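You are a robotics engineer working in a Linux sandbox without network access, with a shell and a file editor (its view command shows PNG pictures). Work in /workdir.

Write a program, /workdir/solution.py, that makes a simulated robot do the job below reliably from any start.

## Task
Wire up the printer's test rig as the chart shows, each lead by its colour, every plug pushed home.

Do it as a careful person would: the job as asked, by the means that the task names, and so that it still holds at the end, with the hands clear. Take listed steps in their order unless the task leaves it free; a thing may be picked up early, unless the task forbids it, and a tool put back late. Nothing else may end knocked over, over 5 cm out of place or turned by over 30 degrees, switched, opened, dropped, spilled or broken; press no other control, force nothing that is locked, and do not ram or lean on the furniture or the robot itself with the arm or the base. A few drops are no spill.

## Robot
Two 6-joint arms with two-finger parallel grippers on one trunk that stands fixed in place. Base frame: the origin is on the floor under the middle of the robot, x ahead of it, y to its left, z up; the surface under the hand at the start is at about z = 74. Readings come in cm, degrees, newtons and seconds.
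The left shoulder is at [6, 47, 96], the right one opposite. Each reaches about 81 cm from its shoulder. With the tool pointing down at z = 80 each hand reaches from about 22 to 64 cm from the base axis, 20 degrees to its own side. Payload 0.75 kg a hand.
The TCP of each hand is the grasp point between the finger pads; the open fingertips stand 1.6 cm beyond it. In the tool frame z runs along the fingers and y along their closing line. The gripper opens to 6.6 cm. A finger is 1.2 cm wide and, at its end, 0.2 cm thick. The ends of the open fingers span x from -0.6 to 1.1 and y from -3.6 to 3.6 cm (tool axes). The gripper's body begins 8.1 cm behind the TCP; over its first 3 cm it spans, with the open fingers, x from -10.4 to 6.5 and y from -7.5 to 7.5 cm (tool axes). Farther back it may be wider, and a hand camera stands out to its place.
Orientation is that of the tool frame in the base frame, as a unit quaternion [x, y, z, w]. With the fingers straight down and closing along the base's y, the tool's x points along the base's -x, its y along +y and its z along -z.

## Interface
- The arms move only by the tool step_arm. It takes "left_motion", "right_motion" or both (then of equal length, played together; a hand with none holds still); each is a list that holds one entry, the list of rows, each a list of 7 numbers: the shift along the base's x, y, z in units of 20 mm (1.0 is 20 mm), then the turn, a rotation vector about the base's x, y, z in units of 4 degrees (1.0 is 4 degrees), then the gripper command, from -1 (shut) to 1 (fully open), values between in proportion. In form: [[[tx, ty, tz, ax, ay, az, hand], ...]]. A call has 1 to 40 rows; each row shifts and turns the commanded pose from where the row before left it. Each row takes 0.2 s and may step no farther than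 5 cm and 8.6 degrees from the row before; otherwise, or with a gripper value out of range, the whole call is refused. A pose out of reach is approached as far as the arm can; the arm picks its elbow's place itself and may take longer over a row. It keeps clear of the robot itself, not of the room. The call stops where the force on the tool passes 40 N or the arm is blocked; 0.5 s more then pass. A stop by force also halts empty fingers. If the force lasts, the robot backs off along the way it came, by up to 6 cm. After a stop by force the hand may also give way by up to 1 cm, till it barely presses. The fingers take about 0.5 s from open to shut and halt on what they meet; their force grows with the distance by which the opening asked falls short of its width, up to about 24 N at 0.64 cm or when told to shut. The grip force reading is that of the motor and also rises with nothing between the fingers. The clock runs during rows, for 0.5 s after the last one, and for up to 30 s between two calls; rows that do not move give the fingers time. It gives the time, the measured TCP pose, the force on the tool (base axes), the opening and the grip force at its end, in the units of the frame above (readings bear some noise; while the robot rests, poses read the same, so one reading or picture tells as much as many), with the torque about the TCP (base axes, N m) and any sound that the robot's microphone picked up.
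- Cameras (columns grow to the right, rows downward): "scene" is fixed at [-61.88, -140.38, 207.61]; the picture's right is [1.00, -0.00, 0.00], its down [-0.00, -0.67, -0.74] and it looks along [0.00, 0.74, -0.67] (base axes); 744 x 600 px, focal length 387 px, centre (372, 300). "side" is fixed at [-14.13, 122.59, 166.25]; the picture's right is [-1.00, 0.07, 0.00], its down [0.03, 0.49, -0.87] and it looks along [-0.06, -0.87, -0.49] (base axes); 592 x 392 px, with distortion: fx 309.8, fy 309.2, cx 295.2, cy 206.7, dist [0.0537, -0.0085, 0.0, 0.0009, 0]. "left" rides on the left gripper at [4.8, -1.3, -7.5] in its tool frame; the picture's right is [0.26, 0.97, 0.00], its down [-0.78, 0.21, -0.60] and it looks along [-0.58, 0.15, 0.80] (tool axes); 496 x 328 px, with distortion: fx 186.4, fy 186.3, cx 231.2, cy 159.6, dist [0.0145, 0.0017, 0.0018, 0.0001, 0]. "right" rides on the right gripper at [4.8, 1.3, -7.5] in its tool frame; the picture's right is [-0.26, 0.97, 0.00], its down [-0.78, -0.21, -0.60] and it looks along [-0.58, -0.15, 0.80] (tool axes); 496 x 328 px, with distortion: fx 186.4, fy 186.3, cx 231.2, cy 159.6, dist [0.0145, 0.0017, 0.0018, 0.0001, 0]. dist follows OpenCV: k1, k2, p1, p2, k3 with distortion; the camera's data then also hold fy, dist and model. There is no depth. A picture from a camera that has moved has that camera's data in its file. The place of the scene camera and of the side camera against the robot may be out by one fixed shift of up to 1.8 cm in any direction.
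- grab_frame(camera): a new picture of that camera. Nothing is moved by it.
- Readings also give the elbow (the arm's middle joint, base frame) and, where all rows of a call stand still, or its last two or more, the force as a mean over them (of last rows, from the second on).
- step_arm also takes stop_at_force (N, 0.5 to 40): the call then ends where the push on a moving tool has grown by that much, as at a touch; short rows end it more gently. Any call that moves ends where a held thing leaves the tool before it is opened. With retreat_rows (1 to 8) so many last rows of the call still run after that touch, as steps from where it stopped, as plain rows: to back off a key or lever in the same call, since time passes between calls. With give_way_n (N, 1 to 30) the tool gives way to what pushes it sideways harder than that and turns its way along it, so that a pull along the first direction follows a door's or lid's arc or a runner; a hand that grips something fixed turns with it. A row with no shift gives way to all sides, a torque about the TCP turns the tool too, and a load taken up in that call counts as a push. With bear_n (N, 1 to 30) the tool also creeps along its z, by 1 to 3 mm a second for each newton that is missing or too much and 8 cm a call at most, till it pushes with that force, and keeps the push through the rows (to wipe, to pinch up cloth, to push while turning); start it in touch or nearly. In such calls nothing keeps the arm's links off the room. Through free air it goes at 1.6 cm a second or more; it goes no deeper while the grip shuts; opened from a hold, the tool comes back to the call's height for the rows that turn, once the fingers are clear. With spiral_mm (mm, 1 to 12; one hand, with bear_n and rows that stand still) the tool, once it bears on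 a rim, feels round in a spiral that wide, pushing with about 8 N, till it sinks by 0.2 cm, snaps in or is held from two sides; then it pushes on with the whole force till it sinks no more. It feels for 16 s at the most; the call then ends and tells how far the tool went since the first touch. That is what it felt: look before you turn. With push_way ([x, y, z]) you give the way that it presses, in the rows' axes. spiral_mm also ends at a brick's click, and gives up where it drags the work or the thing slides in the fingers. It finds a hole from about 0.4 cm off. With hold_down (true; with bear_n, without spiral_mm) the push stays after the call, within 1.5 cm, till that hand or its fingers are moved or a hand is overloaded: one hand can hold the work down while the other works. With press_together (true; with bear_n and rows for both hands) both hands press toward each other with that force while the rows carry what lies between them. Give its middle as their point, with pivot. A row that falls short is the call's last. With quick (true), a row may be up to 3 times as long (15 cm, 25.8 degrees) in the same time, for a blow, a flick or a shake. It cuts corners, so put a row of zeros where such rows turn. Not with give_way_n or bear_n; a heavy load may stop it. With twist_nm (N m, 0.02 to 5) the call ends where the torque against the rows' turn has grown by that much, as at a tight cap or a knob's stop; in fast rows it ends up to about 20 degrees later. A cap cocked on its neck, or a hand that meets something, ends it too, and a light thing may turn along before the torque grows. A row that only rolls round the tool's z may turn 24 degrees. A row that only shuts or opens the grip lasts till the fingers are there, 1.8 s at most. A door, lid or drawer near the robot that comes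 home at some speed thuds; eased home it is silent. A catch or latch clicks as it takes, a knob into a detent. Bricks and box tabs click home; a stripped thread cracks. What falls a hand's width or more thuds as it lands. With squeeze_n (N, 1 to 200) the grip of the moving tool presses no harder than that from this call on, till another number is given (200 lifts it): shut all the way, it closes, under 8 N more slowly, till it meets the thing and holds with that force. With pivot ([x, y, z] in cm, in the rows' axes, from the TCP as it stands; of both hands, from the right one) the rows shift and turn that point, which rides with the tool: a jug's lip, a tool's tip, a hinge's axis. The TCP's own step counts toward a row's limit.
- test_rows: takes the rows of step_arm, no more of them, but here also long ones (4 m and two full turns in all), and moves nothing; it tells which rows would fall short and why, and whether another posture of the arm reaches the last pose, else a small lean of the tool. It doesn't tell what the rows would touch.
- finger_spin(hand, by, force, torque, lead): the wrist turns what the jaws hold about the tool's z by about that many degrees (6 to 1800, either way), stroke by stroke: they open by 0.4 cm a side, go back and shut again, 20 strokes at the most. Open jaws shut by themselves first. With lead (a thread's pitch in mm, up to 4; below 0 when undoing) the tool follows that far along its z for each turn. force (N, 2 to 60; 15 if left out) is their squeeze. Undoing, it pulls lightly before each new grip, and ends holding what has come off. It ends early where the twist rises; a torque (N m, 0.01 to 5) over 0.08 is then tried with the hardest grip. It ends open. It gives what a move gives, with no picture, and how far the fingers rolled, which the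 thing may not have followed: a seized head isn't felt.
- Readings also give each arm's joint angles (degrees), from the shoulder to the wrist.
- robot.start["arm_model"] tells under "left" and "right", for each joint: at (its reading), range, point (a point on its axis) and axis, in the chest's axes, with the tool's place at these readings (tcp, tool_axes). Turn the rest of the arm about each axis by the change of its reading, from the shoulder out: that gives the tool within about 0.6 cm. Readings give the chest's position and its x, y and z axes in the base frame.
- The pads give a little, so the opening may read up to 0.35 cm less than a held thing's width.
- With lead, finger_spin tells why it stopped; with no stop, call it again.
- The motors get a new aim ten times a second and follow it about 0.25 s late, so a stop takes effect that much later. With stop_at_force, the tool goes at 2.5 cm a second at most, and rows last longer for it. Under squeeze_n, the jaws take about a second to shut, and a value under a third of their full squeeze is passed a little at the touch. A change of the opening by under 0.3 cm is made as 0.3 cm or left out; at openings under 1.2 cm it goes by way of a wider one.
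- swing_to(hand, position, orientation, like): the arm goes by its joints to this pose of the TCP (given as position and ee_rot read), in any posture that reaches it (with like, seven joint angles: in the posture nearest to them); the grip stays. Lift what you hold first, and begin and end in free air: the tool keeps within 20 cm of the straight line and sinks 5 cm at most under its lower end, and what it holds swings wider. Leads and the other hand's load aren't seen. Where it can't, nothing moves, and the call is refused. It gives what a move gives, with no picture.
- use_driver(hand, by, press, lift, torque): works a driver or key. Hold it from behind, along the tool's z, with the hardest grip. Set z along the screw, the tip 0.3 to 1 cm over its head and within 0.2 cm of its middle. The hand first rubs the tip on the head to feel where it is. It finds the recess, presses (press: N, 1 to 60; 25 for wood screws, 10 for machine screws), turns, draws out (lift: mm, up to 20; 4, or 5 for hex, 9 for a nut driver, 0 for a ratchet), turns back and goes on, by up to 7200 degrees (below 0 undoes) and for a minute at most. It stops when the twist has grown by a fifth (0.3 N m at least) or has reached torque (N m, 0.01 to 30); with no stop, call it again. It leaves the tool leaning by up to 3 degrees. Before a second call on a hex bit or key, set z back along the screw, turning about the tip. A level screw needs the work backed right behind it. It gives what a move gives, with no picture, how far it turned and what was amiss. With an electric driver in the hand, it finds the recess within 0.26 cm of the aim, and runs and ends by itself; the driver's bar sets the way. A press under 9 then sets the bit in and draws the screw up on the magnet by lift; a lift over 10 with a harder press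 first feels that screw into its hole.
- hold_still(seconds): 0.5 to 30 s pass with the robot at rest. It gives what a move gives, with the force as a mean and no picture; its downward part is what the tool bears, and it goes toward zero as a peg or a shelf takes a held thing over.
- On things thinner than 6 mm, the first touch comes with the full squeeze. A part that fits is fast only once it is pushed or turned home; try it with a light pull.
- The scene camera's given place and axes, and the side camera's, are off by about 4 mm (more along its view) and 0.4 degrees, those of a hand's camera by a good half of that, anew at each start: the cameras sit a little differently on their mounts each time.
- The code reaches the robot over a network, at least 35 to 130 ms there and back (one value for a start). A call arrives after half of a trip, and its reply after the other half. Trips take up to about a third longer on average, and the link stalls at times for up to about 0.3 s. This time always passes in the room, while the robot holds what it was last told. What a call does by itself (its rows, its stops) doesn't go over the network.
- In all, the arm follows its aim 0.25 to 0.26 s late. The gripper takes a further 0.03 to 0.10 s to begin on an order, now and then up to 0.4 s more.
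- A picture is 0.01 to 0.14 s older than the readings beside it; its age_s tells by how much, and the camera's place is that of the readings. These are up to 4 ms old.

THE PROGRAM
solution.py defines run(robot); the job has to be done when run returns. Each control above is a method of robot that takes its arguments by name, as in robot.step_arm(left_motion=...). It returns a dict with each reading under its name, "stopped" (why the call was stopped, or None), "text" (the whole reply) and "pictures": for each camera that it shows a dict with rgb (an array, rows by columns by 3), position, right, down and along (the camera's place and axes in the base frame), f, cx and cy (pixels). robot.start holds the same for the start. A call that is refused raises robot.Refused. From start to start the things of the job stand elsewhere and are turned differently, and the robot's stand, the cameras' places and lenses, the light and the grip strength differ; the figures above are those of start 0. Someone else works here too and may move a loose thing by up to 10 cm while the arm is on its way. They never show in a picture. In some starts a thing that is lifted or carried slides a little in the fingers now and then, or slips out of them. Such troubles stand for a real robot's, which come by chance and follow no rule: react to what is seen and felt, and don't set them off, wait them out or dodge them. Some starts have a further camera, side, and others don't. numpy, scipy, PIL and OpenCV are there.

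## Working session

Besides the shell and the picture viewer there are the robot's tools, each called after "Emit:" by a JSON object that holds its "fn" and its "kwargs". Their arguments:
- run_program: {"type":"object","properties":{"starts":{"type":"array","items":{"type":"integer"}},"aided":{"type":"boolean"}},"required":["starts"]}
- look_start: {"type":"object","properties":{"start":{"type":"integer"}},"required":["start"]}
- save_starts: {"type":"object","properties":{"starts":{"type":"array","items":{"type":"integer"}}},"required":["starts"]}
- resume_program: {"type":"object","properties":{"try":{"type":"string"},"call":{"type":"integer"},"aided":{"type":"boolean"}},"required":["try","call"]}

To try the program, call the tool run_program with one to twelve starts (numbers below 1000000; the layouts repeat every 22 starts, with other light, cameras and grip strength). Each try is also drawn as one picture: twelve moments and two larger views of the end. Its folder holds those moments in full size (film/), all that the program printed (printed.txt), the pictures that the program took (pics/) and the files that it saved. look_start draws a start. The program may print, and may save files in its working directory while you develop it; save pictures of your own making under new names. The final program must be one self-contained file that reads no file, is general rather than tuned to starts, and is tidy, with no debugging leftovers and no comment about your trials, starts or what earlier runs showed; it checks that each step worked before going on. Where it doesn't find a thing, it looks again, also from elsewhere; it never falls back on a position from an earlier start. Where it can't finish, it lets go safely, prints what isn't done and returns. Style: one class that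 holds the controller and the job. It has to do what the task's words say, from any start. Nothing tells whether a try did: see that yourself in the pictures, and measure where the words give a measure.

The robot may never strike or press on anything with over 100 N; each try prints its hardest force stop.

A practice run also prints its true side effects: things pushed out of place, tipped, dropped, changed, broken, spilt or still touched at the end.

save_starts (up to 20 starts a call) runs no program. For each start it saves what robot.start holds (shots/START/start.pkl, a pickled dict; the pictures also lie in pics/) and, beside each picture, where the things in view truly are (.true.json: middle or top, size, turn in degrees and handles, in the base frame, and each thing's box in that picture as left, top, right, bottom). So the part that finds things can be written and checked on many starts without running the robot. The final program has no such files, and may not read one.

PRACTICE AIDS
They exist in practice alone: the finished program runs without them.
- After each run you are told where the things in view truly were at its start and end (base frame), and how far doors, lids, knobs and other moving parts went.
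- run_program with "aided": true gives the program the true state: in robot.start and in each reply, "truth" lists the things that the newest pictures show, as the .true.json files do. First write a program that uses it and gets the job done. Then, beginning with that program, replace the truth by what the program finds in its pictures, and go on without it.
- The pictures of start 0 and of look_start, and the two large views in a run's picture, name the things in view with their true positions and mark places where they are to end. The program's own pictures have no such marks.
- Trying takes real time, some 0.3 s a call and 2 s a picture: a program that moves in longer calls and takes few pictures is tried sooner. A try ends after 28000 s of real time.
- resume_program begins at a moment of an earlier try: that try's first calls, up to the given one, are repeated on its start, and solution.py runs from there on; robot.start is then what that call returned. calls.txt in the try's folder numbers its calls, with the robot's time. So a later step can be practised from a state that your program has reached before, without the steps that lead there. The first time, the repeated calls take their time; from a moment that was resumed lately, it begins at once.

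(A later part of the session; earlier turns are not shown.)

View /workdir/v/starts0.png

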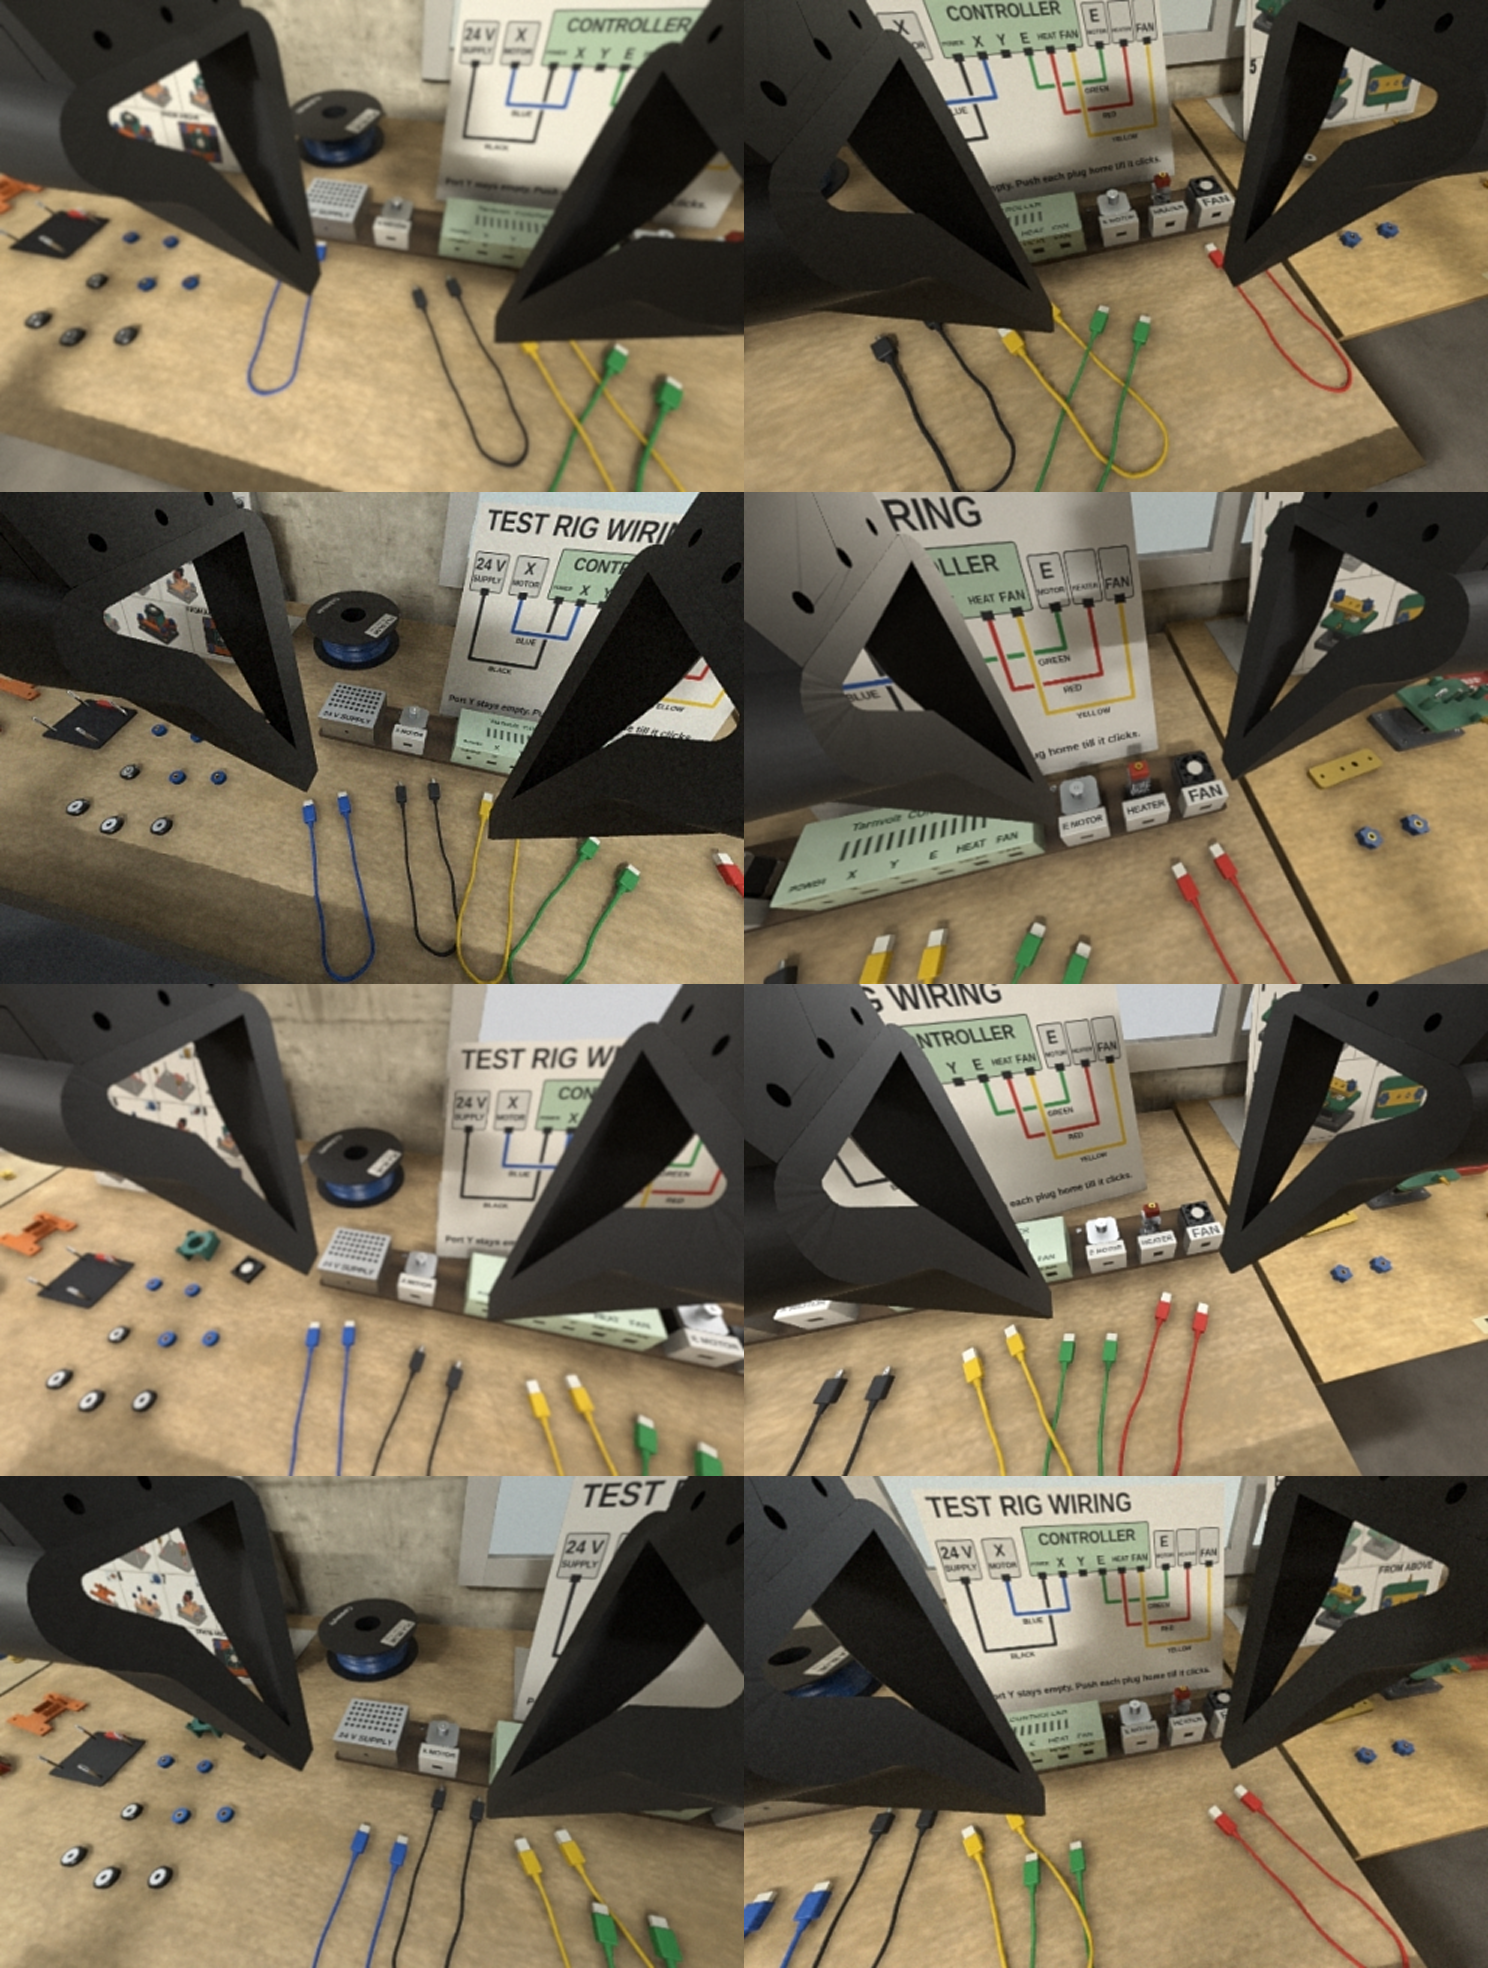

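```bash
cd /workdir; python3 -c "
import cv2
import pickle, numpy as np
ims=[]
for s in range(4,24):
    d=pickle.load(open(f'shots/{s}/start.pkl','rb'))
    p=d['pictures']
    row=np.hstack([p[c]['rgb'][::-1,::-1] for c in ('left','right')]).copy()
    cv2.putText(row,str(s),(5,25),0,1,(255,255,0),2)
    ims.append(row)
for g in range(2):
    a=ims[g*10:g*10+10]
    cv2.imwrite(f'v/starts{g+1}.png',np.hstack([np.vstack(a[:5]),np.vstack(a[5:])])[:,:,::-1])
import json
for s in range(24):
    t=json.load(open(f'shots/{s}/pics/000_left.true.json'))['things']
    print(s,' | '.join(f\"{x['name'][:3]} {x['centre'][0]:.0f},{x['centre'][1]:.0f},{x['centre'][2]:.1f} y{x['yaw']+90:.0f} t{x['tilt']}\" for x in t if 'plug' in x['name']))
    print('    ',[ (x['name'],x['centre']) for x in t if 'plug' not in x['name'] and 'lead' not in x['name']])
"
```

```text
0 bla 46,15,74.6 y31 t90 | bla 49,10,74.6 y31 t90 | blu 50,36,74.6 y11 t90 | blu 51,31,74.6 y11 t90 | gre 43,-9,74.6 y-31 t89 | gre 40,-13,74.6 y-31 t88 | red 48,-26,74.6 y9 t90 | red 49,-31,74.6 y9 t90 | yel 43,1,74.6 y30 t88 | yel 46,-3,74.6 y32 t90
     [('thumb nut', [41.5, 47.0, 74.5])]
1 bla 41,9,74.6 y20 t90 | bla 43,5,74.6 y17 t90 | blu 35,21,74.6 y30 t90 | blu 38,17,74.6 y30 t90 | gre 40,-17,74.6 y-33 t90 | gre 37,-21,74.6 y-33 t90 | red 41,-33,74.6 y11 t90 | red 42,-38,74.6 y11 t90 | yel 42,-3,74.6 y-5 t90 | yel 42,-8,74.6 y-5 t90
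     [('wiring chart', [68.1, -14.4, 87.3])]
2 bla 41,23,74.6 y-10 t90 | bla 40,18,74.6 y-10 t90 | blu 40,38,74.6 y15 t90 | blu 42,33,74.6 y15 t90 | gre 39,-2,74.6 y-14 t90 | gre 38,-7,74.6 y-17 t90 | red 41,-15,74.6 y-30 t90 | red 39,-20,74.6 y-30 t90 | yel 40,9,74.6 y19 t90 | yel 41,4,74.6 y20 t89
     [('thumb nut', [36.5, 52.0, 74.5])]
3 bla 50,24,74.6 y-5 t90 | bla 50,19,74.6 y-6 t90 | blu 43,33,74.6 y-3 t90 | blu 42,28,74.6 y-3 t90 | gre 40,6,74.6 y2 t90 | gre 40,2,74.6 y2 t90 | red 41,-17,74.6 y24 t90 | red 43,-21,74.6 y24 t90 | yel 45,13,74.6 y25 t90 | yel 47,9,74.6 y25 t90
     [('thumb nut', [41.5, 52.0, 74.5])]
4 bla 48,21,74.6 y-11 t90 | bla 47,16,74.6 y-11 t90 | blu 47,33,74.6 y30 t90 | blu 49,29,74.6 y32 t90 | gre 49,-7,74.6 y17 t90 | gre 50,-12,74.6 y17 t90 | red 39,-12,74.6 y-12 t90 | red 38,-17,74.6 y-13 t90 | yel 50,8,74.6 y3 t90 | yel 51,3,74.6 y3 t90
     [('star nut', [45.5, -41.5, 74.6])]
5 bla 44,17,74.6 y29 t90 | bla 47,13,74.6 y29 t90 | blu 47,32,74.6 y-35 t90 | blu 44,28,74.6 y-36 t90 | gre 44,-5,74.6 y1 t90 | gre 44,-10,74.6 y1 t90 | red 48,-22,74.6 y-21 t90 | red 46,-27,74.6 y-21 t90 | yel 45,6,74.6 y14 t90 | yel 46,1,74.6 y14 t90
     []
6 bla 40,14,74.6 y-36 t90 | bla 37,10,74.6 y-34 t88 | blu 37,28,74.6 y-36 t90 | blu 34,24,74.6 y-36 t90 | gre 49,3,74.6 y18 t90 | gre 51,-2,74.6 y18 t90 | red 42,-20,74.6 y-39 t90 | red 38,-23,74.6 y-39 t90 | yel 45,8,74.6 y-30 t90 | yel 43,4,74.6 y-27 t90
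     [('thumb nut', [41.5, 47.0, 74.5])]
7 bla 48,23,74.6 y22 t90 | bla 50,18,74.6 y22 t90 | blu 45,45,74.6 y-17 t90 | blu 44,40,74.6 y-17 t90 | gre 38,2,74.6 y23 t90 | gre 40,-2,74.6 y23 t90 | red 49,-13,74.6 y11 t90 | red 50,-18,74.6 y11 t90 | yel 47,13,74.6 y-6 t87 | yel 47,8,74.6 y-6 t90
     [('star nut', [45.5, -36.5, 74.6])]
8 bla 38,12,74.6 y10 t90 | bla 39,7,74.6 y10 t90 | blu 46,28,74.6 y-24 t90 | blu 44,24,74.6 y-25 t90 | gre 46,-5,74.6 y-8 t88 | gre 46,-10,74.6 y-5 t90 | red 47,-19,74.6 y17 t90 | red 48,-24,74.6 y17 t90 | yel 47,7,74.6 y38 t90 | yel 50,3,74.6 y38 t90
     [('thumb nut', [41.5, 47.0, 74.5])]
9 bla 44,26,74.6 y-5 t87 | bla 44,22,74.6 y-3 t90 | blu 44,35,74.6 y23 t90 | blu 47,31,74.6 y26 t90 | gre 38,1,74.6 y-6 t90 | gre 38,-4,74.6 y-6 t90 | red 47,-13,74.6 y16 t90 | red 48,-17,74.6 y16 t90 | yel 46,9,74.6 y-2 t90 | yel 46,4,74.6 y-2 t90
     [('star nut', [45.5, -41.5, 74.6])]
10 bla 46,12,74.6 y-34 t90 | bla 44,7,74.6 y-31 t90 | blu 38,21,74.6 y-31 t90 | blu 35,17,74.6 y-35 t87 | gre 44,-14,74.6 y31 t90 | gre 45,-17,74.6 y37 t88 | red 51,-23,74.6 y0 t90 | red 50,-28,74.6 y-4 t90 | yel 47,-1,74.6 y-16 t90 | yel 46,-6,74.6 y-16 t90
     []
11 bla 42,25,74.6 y35 t91 | bla 44,21,74.6 y34 t90 | blu 49,27,74.6 y17 t90 | blu 50,22,74.6 y17 t90 | gre 50,-5,74.6 y-16 t90 | gre 49,-10,74.6 y-17 t90 | red 43,-13,74.6 y17 t90 | red 44,-18,74.6 y17 t90 | yel 43,7,74.6 y18 t90 | yel 43,5,74.6 y30 t90
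     [('star nut', [45.5, -41.5, 74.6])]
12 bla 41,6,74.6 y45 t87 | bla 44,2,74.6 y41 t90 | blu 43,19,74.6 y6 t90 | blu 44,14,74.6 y6 t90 | gre 42,-18,74.6 y-8 t90 | gre 41,-23,74.6 y-9 t90 | red 40,-28,74.6 y-27 t89 | red 39,-32,74.6 y-27 t90 | yel 42,-4,74.6 y-24 t90 | yel 40,-7,74.6 y-26 t88
     [('thumb nut', [36.5, 42.0, 74.5])]
13 bla 38,13,74.6 y16 t90 | bla 39,8,74.6 y18 t87 | blu 48,33,74.6 y-10 t90 | blu 48,28,74.6 y-10 t90 | gre 43,-5,74.6 y-39 t88 | gre 40,-9,74.6 y-36 t90 | red 46,-25,74.6 y-24 t90 | red 44,-30,74.6 y-24 t90 | yel 46,6,74.6 y18 t90 | yel 48,2,74.6 y20 t90
     [('star nut', [45.5, -46.5, 74.6])]
14 bla 40,18,74.6 y14 t90 | bla 41,13,74.6 y14 t90 | blu 44,35,74.6 y29 t90 | blu 46,31,74.6 y29 t90 | gre 43,3,74.6 y-7 t90 | gre 43,-2,74.6 y-7 t90 | red 50,-14,74.6 y-6 t90 | red 49,-18,74.6 y-6 t90 | yel 48,17,74.6 y-8 t90 | yel 47,12,74.6 y-8 t90
     [('thumb nut', [41.5, 57.0, 74.5])]
15 bla 44,26,74.6 y9 t90 | bla 44,21,74.6 y6 t90 | blu 44,36,74.6 y22 t90 | blu 46,31,74.6 y22 t90 | gre 45,-0,74.6 y-26 t90 | gre 43,-5,74.6 y-26 t90 | red 50,-12,74.6 y-15 t90 | red 49,-17,74.6 y-15 t90 | yel 44,13,74.6 y-21 t90 | yel 40,9,74.6 y-20 t90
     [('star nut', [45.5, -41.5, 74.6])]
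16 bla 41,6,74.6 y-3 t90 | bla 41,2,74.6 y-6 t90 | blu 51,28,74.6 y4 t90 | blu 51,23,74.6 y3 t90 | gre 40,-5,74.6 y29 t90 | gre 43,-10,74.6 y29 t90 | red 40,-16,74.6 y15 t90 | red 41,-21,74.6 y15 t90 | yel 48,1,74.6 y-15 t90 | yel 47,-4,74.6 y-13 t90
     [('star nut', [45.5, -46.5, 74.6])]
17 bla 42,16,74.6 y27 t90 | bla 44,11,74.6 y27 t90 | blu 51,20,74.6 y-4 t90 | blu 50,15,74.6 y-4 t90 | gre 43,-6,74.6 y-8 t90 | gre 42,-11,74.6 y-8 t90 | red 50,-23,74.6 y-19 t90 | red 48,-28,74.6 y-20 t90 | yel 48,7,74.6 y17 t90 | yel 49,2,74.6 y17 t90
     []
18 bla 49,13,74.6 y32 t90 | bla 52,8,74.6 y32 t90 | blu 49,28,74.6 y14 t90 | blu 51,23,74.6 y14 t90 | gre 49,-12,74.6 y11 t90 | gre 50,-16,74.6 y11 t90 | red 50,-24,74.6 y10 t90 | red 51,-29,74.6 y9 t90 | yel 46,6,74.6 y22 t90 | yel 47,1,74.6 y23 t90
     [('thumb nut', [41.5, 47.0, 74.5])]
19 bla 39,7,74.6 y-20 t90 | bla 37,2,74.6 y-21 t90 | blu 51,26,74.6 y-37 t90 | blu 48,22,74.6 y-37 t90 | gre 45,-6,74.8 y-69 t89 | gre 45,-9,74.8 y0 t90 | red 44,-18,74.6 y-29 t90 | red 42,-22,74.6 y-28 t90 | yel 46,6,74.6 y-24 t90 | yel 44,1,74.6 y-24 t90
     []
20 bla 46,16,74.6 y4 t90 | bla 46,12,74.6 y4 t90 | blu 39,29,74.6 y-18 t90 | blu 37,24,74.6 y-18 t90 | gre 49,-14,74.6 y15 t90 | gre 51,-19,74.6 y15 t90 | red 40,-17,74.6 y24 t90 | red 42,-22,74.6 y24 t90 | yel 43,6,74.6 y23 t90 | yel 45,1,74.6 y23 t90
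     [('thumb nut', [41.5, 47.0, 74.5])]
21 bla 42,15,74.6 y20 t90 | bla 44,10,74.6 y20 t90 | blu 47,28,74.6 y-25 t90 | blu 45,23,74.6 y-25 t90 | gre 48,-13,74.6 y-23 t90 | gre 46,-18,74.6 y-23 t90 | red 50,-24,74.6 y6 t90 | red 50,-28,74.6 y6 t90 | yel 44,2,74.6 y-1 t90 | yel 44,-3,74.6 y-1 t90
     [('thumb nut', [41.5, 47.0, 74.5])]
22 bla 46,15,74.6 y31 t90 | bla 49,10,74.6 y31 t90 | blu 50,36,74.6 y11 t90 | blu 51,31,74.6 y11 t90 | gre 43,-9,74.6 y-31 t89 | gre 40,-13,74.6 y-31 t88 | red 48,-26,74.6 y9 t90 | red 49,-31,74.6 y9 t90 | yel 43,1,74.6 y30 t88 | yel 46,-3,74.6 y32 t90
     [('thumb nut', [41.5, 47.0, 74.5])]
23 bla 41,9,74.6 y20 t90 | bla 43,5,74.6 y17 t90 | blu 35,21,74.6 y30 t90 | blu 38,17,74.6 y30 t90 | gre 40,-17,74.6 y-33 t90 | gre 37,-21,74.6 y-33 t90 | red 41,-33,74.6 y11 t90 | red 42,-38,74.6 y11 t90 | yel 42,-3,74.6 y-5 t90 | yel 42,-8,74.6 y-5 t90
     [('thumb nut', [36.5, 37.0, 74.5])]
```

View /workdir/v/starts1.png

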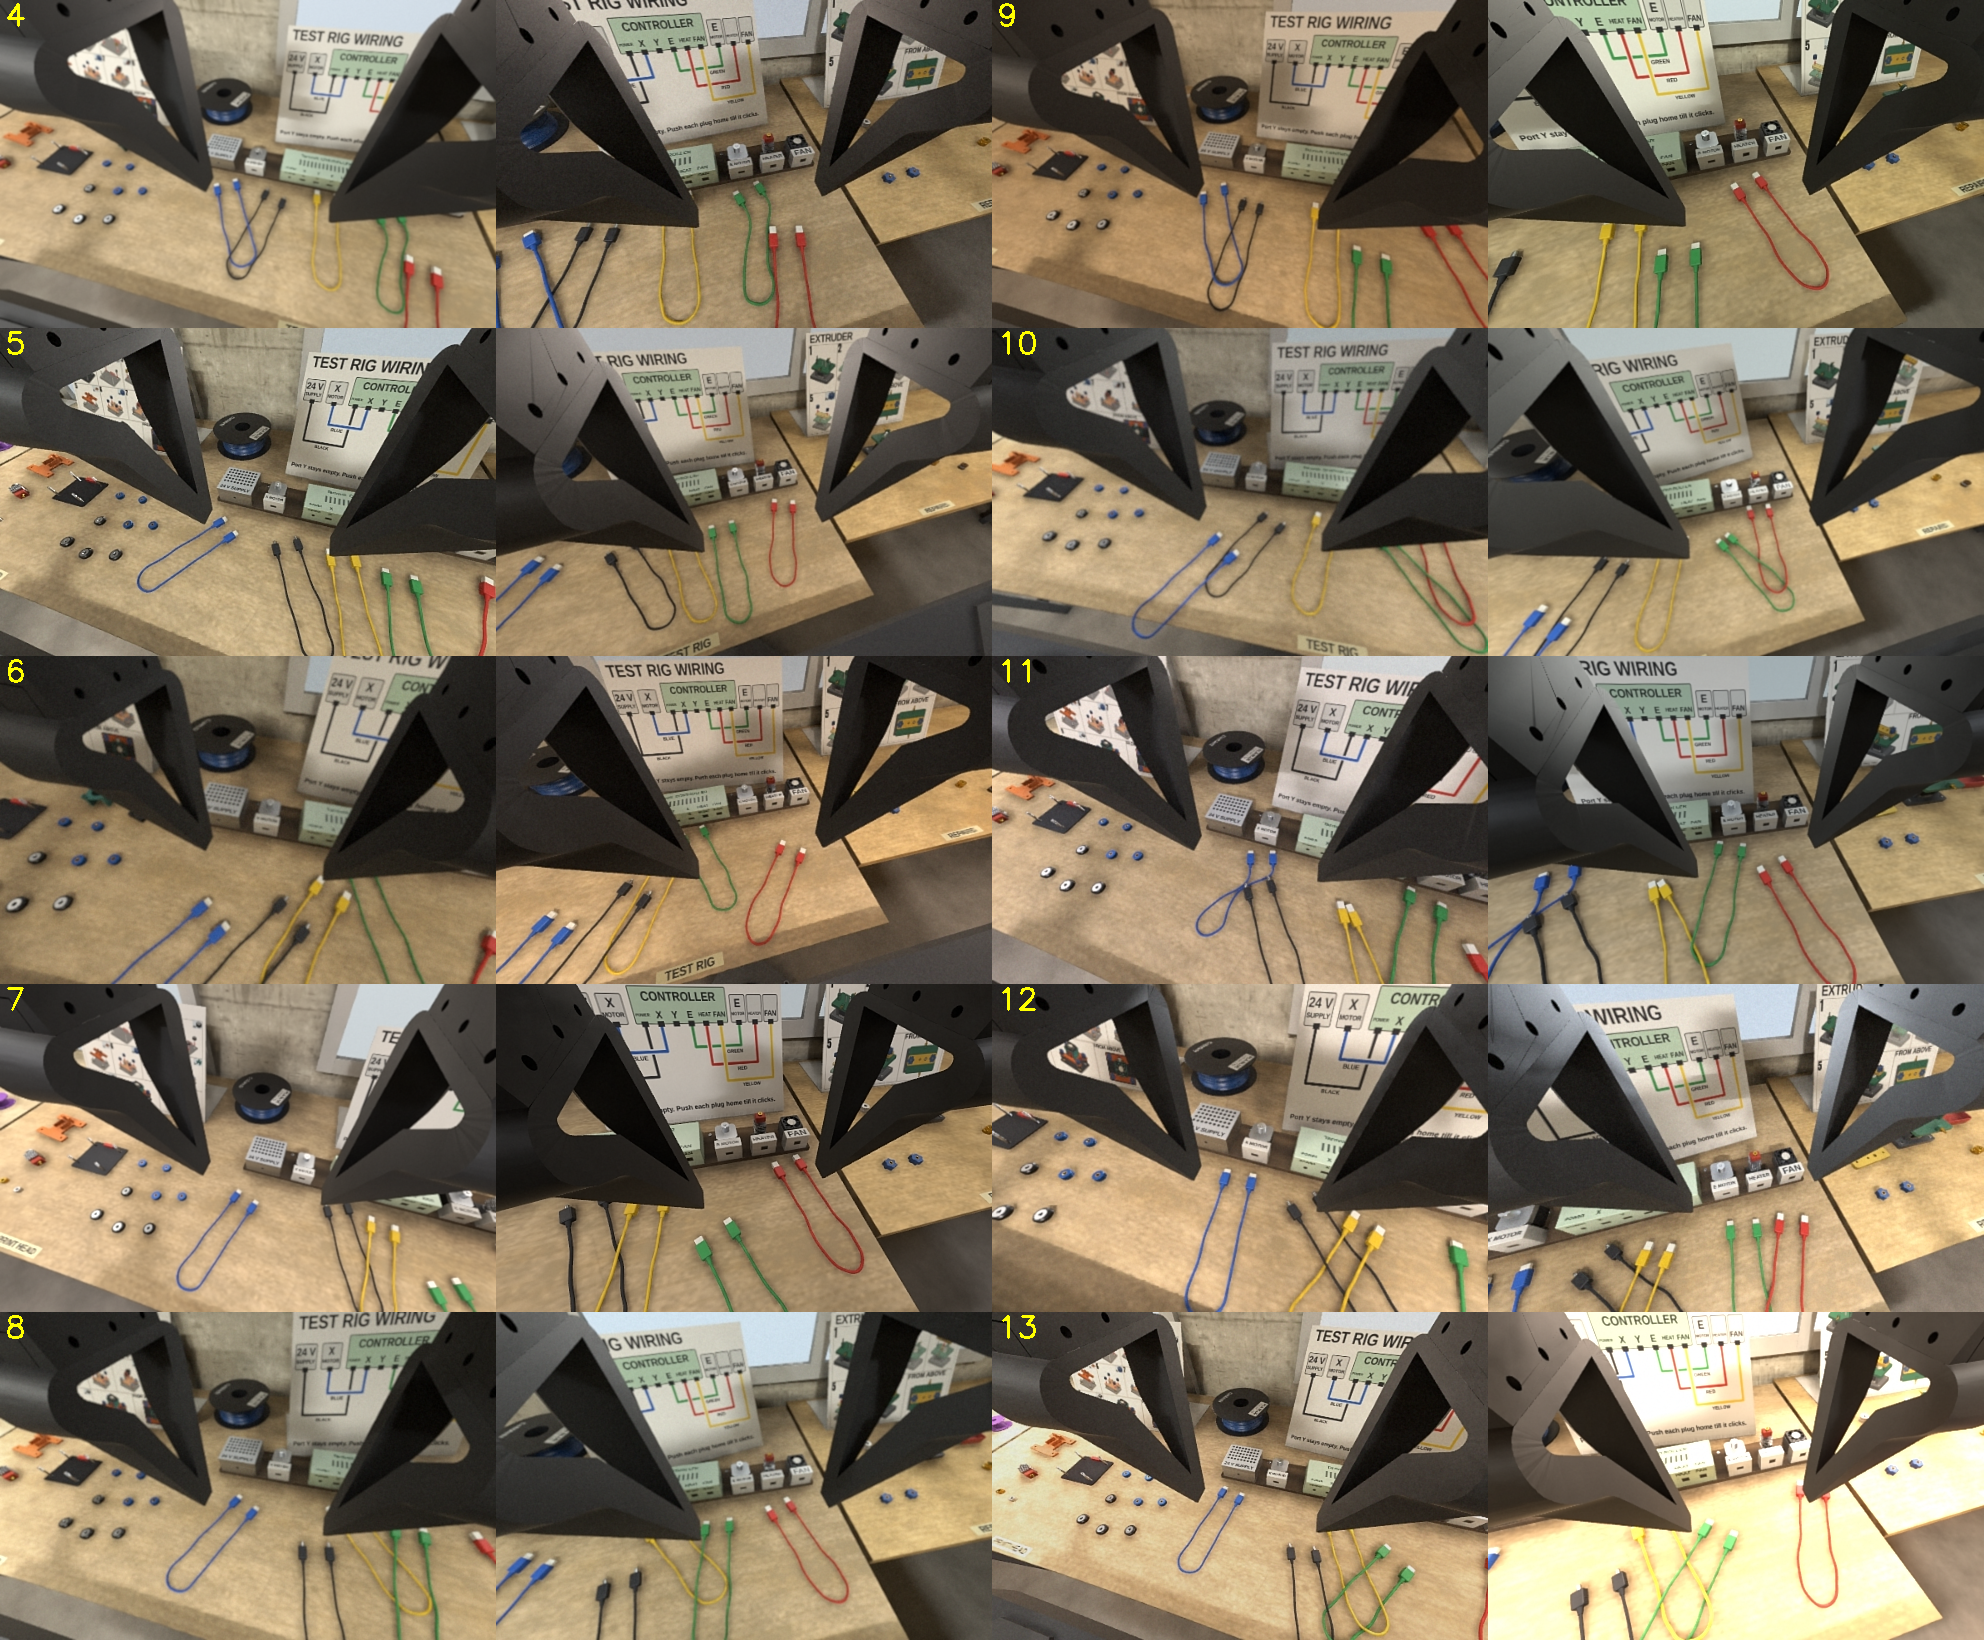

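View /workdir/v/starts2.png

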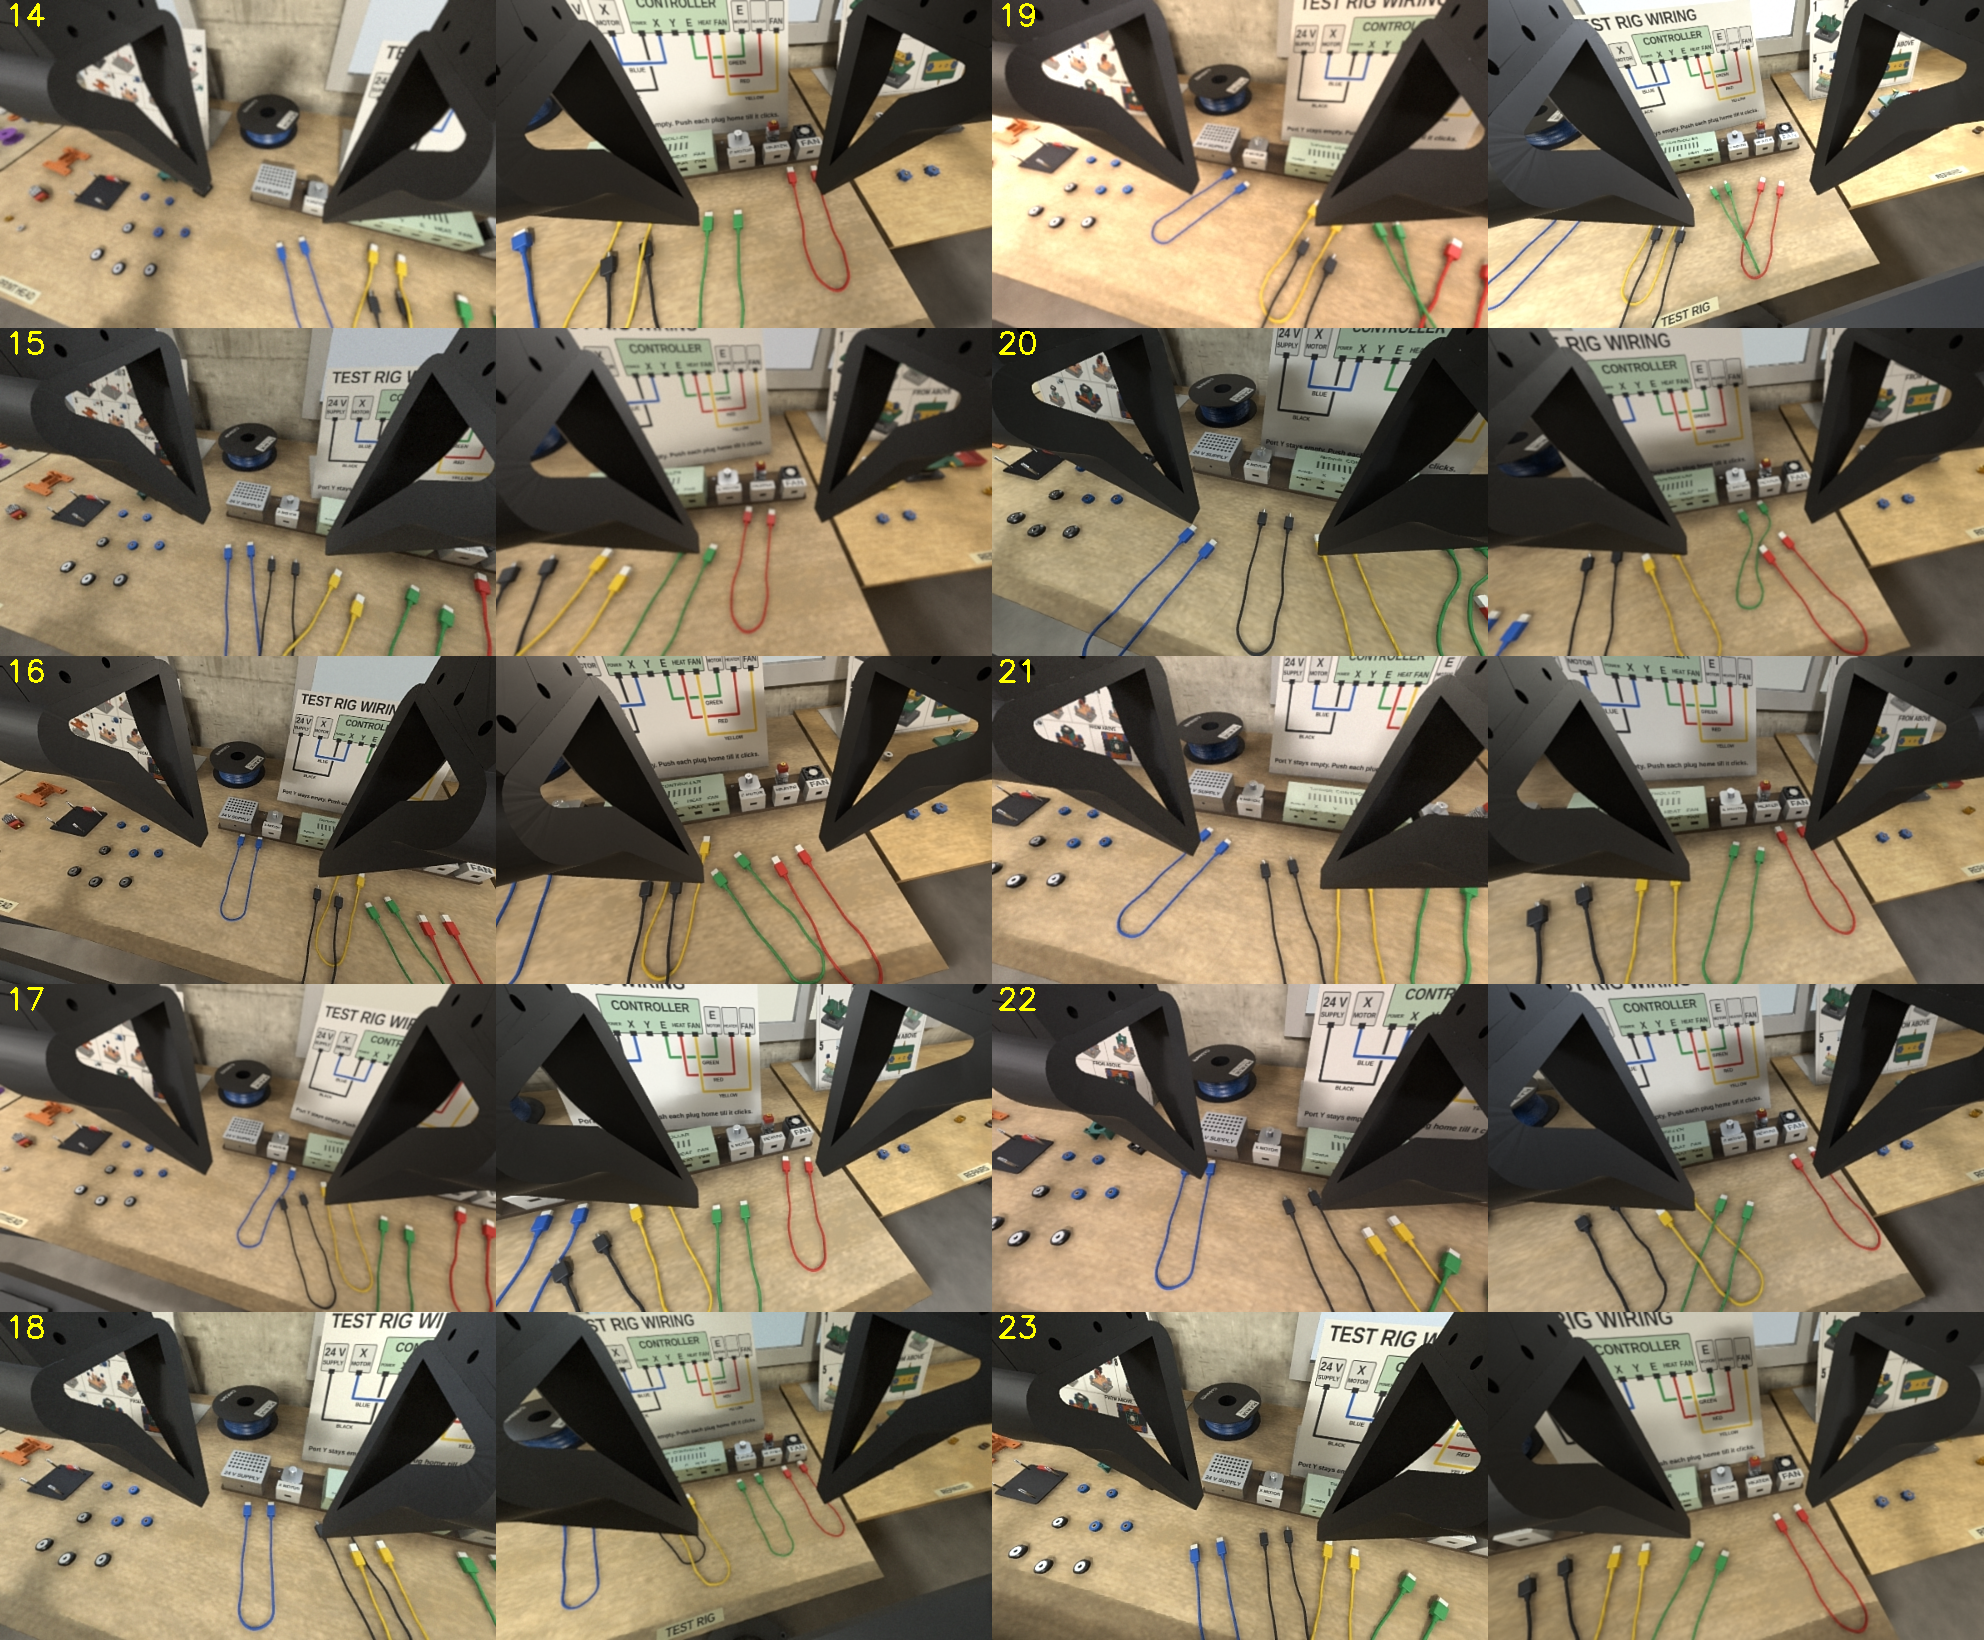

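```bash
cd /workdir; python3 -c "
import cv2
import pickle, numpy as np
ims=[]
for s in (23,3,19,22):
    d=pickle.load(open(f'shots/{s}/start.pkl','rb'))
    ims.append(d['pictures']['scene']['rgb'])
cv2.imwrite('v/scenes.png',np.hstack([np.vstack(ims[:2]),np.vstack(ims[2:])])[:,:,::-1])
"; python3 -c "
import mujoco; print(mujoco.__version__)"; ls /usr/local/lib/python3.13/site-packages; grep -h -o '"name": "[a-z ]*"' shots/*/pics/*.true.json | sort | uniq -c; grep -o '{"name": "wiring[^}]*}' shots/1/pics/*.true.json
```

```text
3.10.0
     96 "name": "black lead"
    192 "name": "black plug"
     96 "name": "blue lead"
    192 "name": "blue plug"
     96 "name": "green lead"
    192 "name": "green plug"
     96 "name": "red lead"
    192 "name": "red plug"
     28 "name": "star nut"
     48 "name": "thumb nut"
      4 "name": "wiring chart"
     96 "name": "yellow lead"
    192 "name": "yellow plug"
shots/1/pics/000_left.true.json:{"name": "wiring chart", "centre": [68.1, -14.4, 87.3], "size": [42.0, 19.3, 26.5], "yaw": -89.0, "tilt": 0, "foot_top_z": [74.0, 100.5], "box": [3, 161, 204, 326]}
shots/1/pics/000_right.true.json:{"name": "wiring chart", "centre": [68.1, -14.4, 87.3], "size": [42.0, 19.3, 26.5], "yaw": -89.0, "tilt": 0, "foot_top_z": [74.0, 100.5], "box": [219, 108, 457, 336]}
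shots/1/pics/000_scene.true.json:{"name": "wiring chart", "centre": [68.1, -14.4, 87.3], "size": [42.0, 19.3, 26.5], "yaw": -89.0, "tilt": 0, "foot_top_z": [74.0, 100.5], "box": [52, 322, 193, 542]}
```

View /workdir/v/scenes.png

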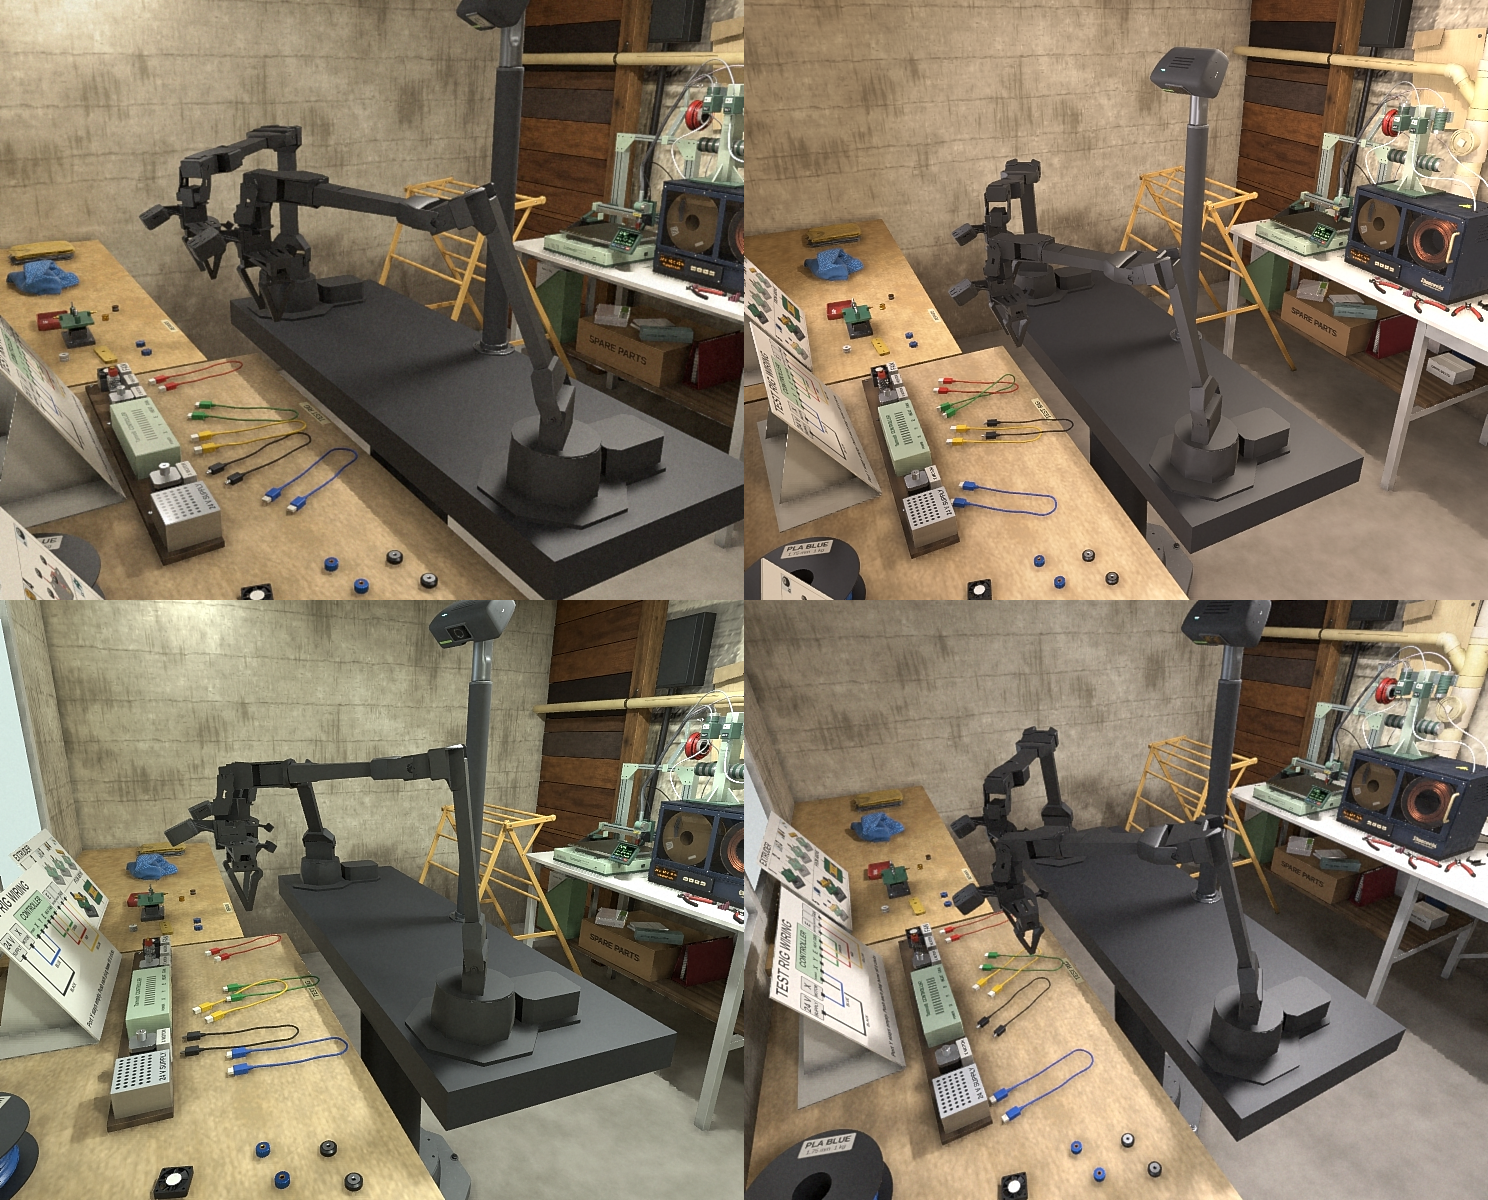

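```bash
cd /workdir; mkdir -p dev; cat > dev/base.py <<'EOF'
import time, pickle, os
import numpy as np, cv2
from scipy.spatial.transform import Rotation as Rot

DOWN = np.diag([-1.0, 1.0, -1.0])
def tool_rot(yaw=0.0, pitch=0.0, roll=0.0):
    return Rot.from_euler('ZXY', [yaw, roll, -pitch], degrees=True).as_matrix() @ DOWN

class Dev:
    def __init__(s, robot):
        s.r = robot; s.last = robot.start
        s.cmd = {h: s.pose(h) for h in ('left', 'right')}
        s.grip = {h: 1.0 if s.last[h+'_finger_gap']>3 else -1.0 for h in ('left', 'right')}
        s.log = []
    def pose(s, h):
        return np.array(s.last[h + '_position'], float), Rot.from_quat(s.last[h + '_ee_rot']).as_matrix()
    def rows(s, h, p, R, g, v=3.0, w=7.0, settle=0):
        p0, R0 = s.cmd[h]
        d = np.array(p, float) - p0; rv = Rot.from_matrix(R @ R0.T).as_rotvec(degrees=True)
        n = max(1, int(np.ceil(max(np.linalg.norm(d) / v, np.linalg.norm(rv) / w))))
        return [[*(d / n / 2), *(rv / n / 4), g]] * n + [[0, 0, 0, 0, 0, 0, g]] * settle
    def move(s, h, p=None, R=None, g=None, v=3.0, w=7.0, settle=0, say=True, **kw):
        p = s.cmd[h][0] if p is None else np.array(p, float); R = s.cmd[h][1] if R is None else R
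        g = s.grip[h] if g is None else g
        rows = [[float(x) for x in r] for r in s.rows(h, p, R, g, v, w, settle)]
        t = time.time()
        s.last = s.r.step_arm(**{h + '_motion': [rows]}, **kw)
        s.cmd[h] = (p, R); s.grip[h] = g
        if say: s.say(h, f'({time.time()-t:.1f}s {len(rows)} rows)')
        return s.last
    def say(s, h, extra=''):
        p, R = s.pose(h); L = s.last
        print(f"t={L['t']} {h} cmd {np.round(s.cmd[h][0],2)} err {np.round(p-s.cmd[h][0],2)} rot {np.round(Rot.from_matrix(R@s.cmd[h][1].T).as_rotvec(degrees=True),1)} F {L[h+'_wrist_force']} gap {L[h+'_finger_gap']} gf {L[h+'_grip_force']} stop {L['stopped']} {extra}")
    def snap(s, cam, tag=''):
        r = s.r.grab_frame(camera=cam)
        pic = {k: r['pictures'][cam][k] for k in r['pictures'][cam].keys()}
        s.log.append(dict(tag=tag, cam=cam, pic=pic, read={k: v for k, v in {**s.last, **r}.items() if k not in ('pictures', 'arm_model')}))
        return r
    def save(s):
        pickle.dump(s.log, open('log.pkl', 'wb'))
EOF
cat > dev/e1.py <<'EOF'
def run(robot):
    d = Dev(robot)
    print(os.getcwd())
    r = d.move('right', [40, -20, 88], tool_rot(0, 30))
    print(r.keys(), list(r['pictures'].keys())); print(r['text'])
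    d.move('right', settle=3); d.move('right', settle=3)
    d.move('left', [40, 25, 88], tool_rot(0, 30))
    r = d.snap('right'); print(r.keys()); print(r['text'])
    d.snap('left')
    for y in (-28, -22, -16, -10, -4, 2):
        d.move('right', [47, y, 79], tool_rot(0, 30), settle=1); d.snap('right', 'front')
    d.snap('scene'); d.snap('side')
    d.move('right', [40, -25, 88], tool_rot(0, 30))
    for y in (30, 24, 18, 12, 6, 0):
        d.move('left', [47, y, 79], tool_rot(0, 30), settle=1); d.snap('left', 'front')
    d.move('left', g=-0.5, settle=3); d.snap('left', 'narrow')
    d.move('left', g=-1, settle=3); d.snap('left', 'shut')
    d.save()
EOF
cat dev/base.py dev/e1.py > solution.py
```

```text
(no output)
```

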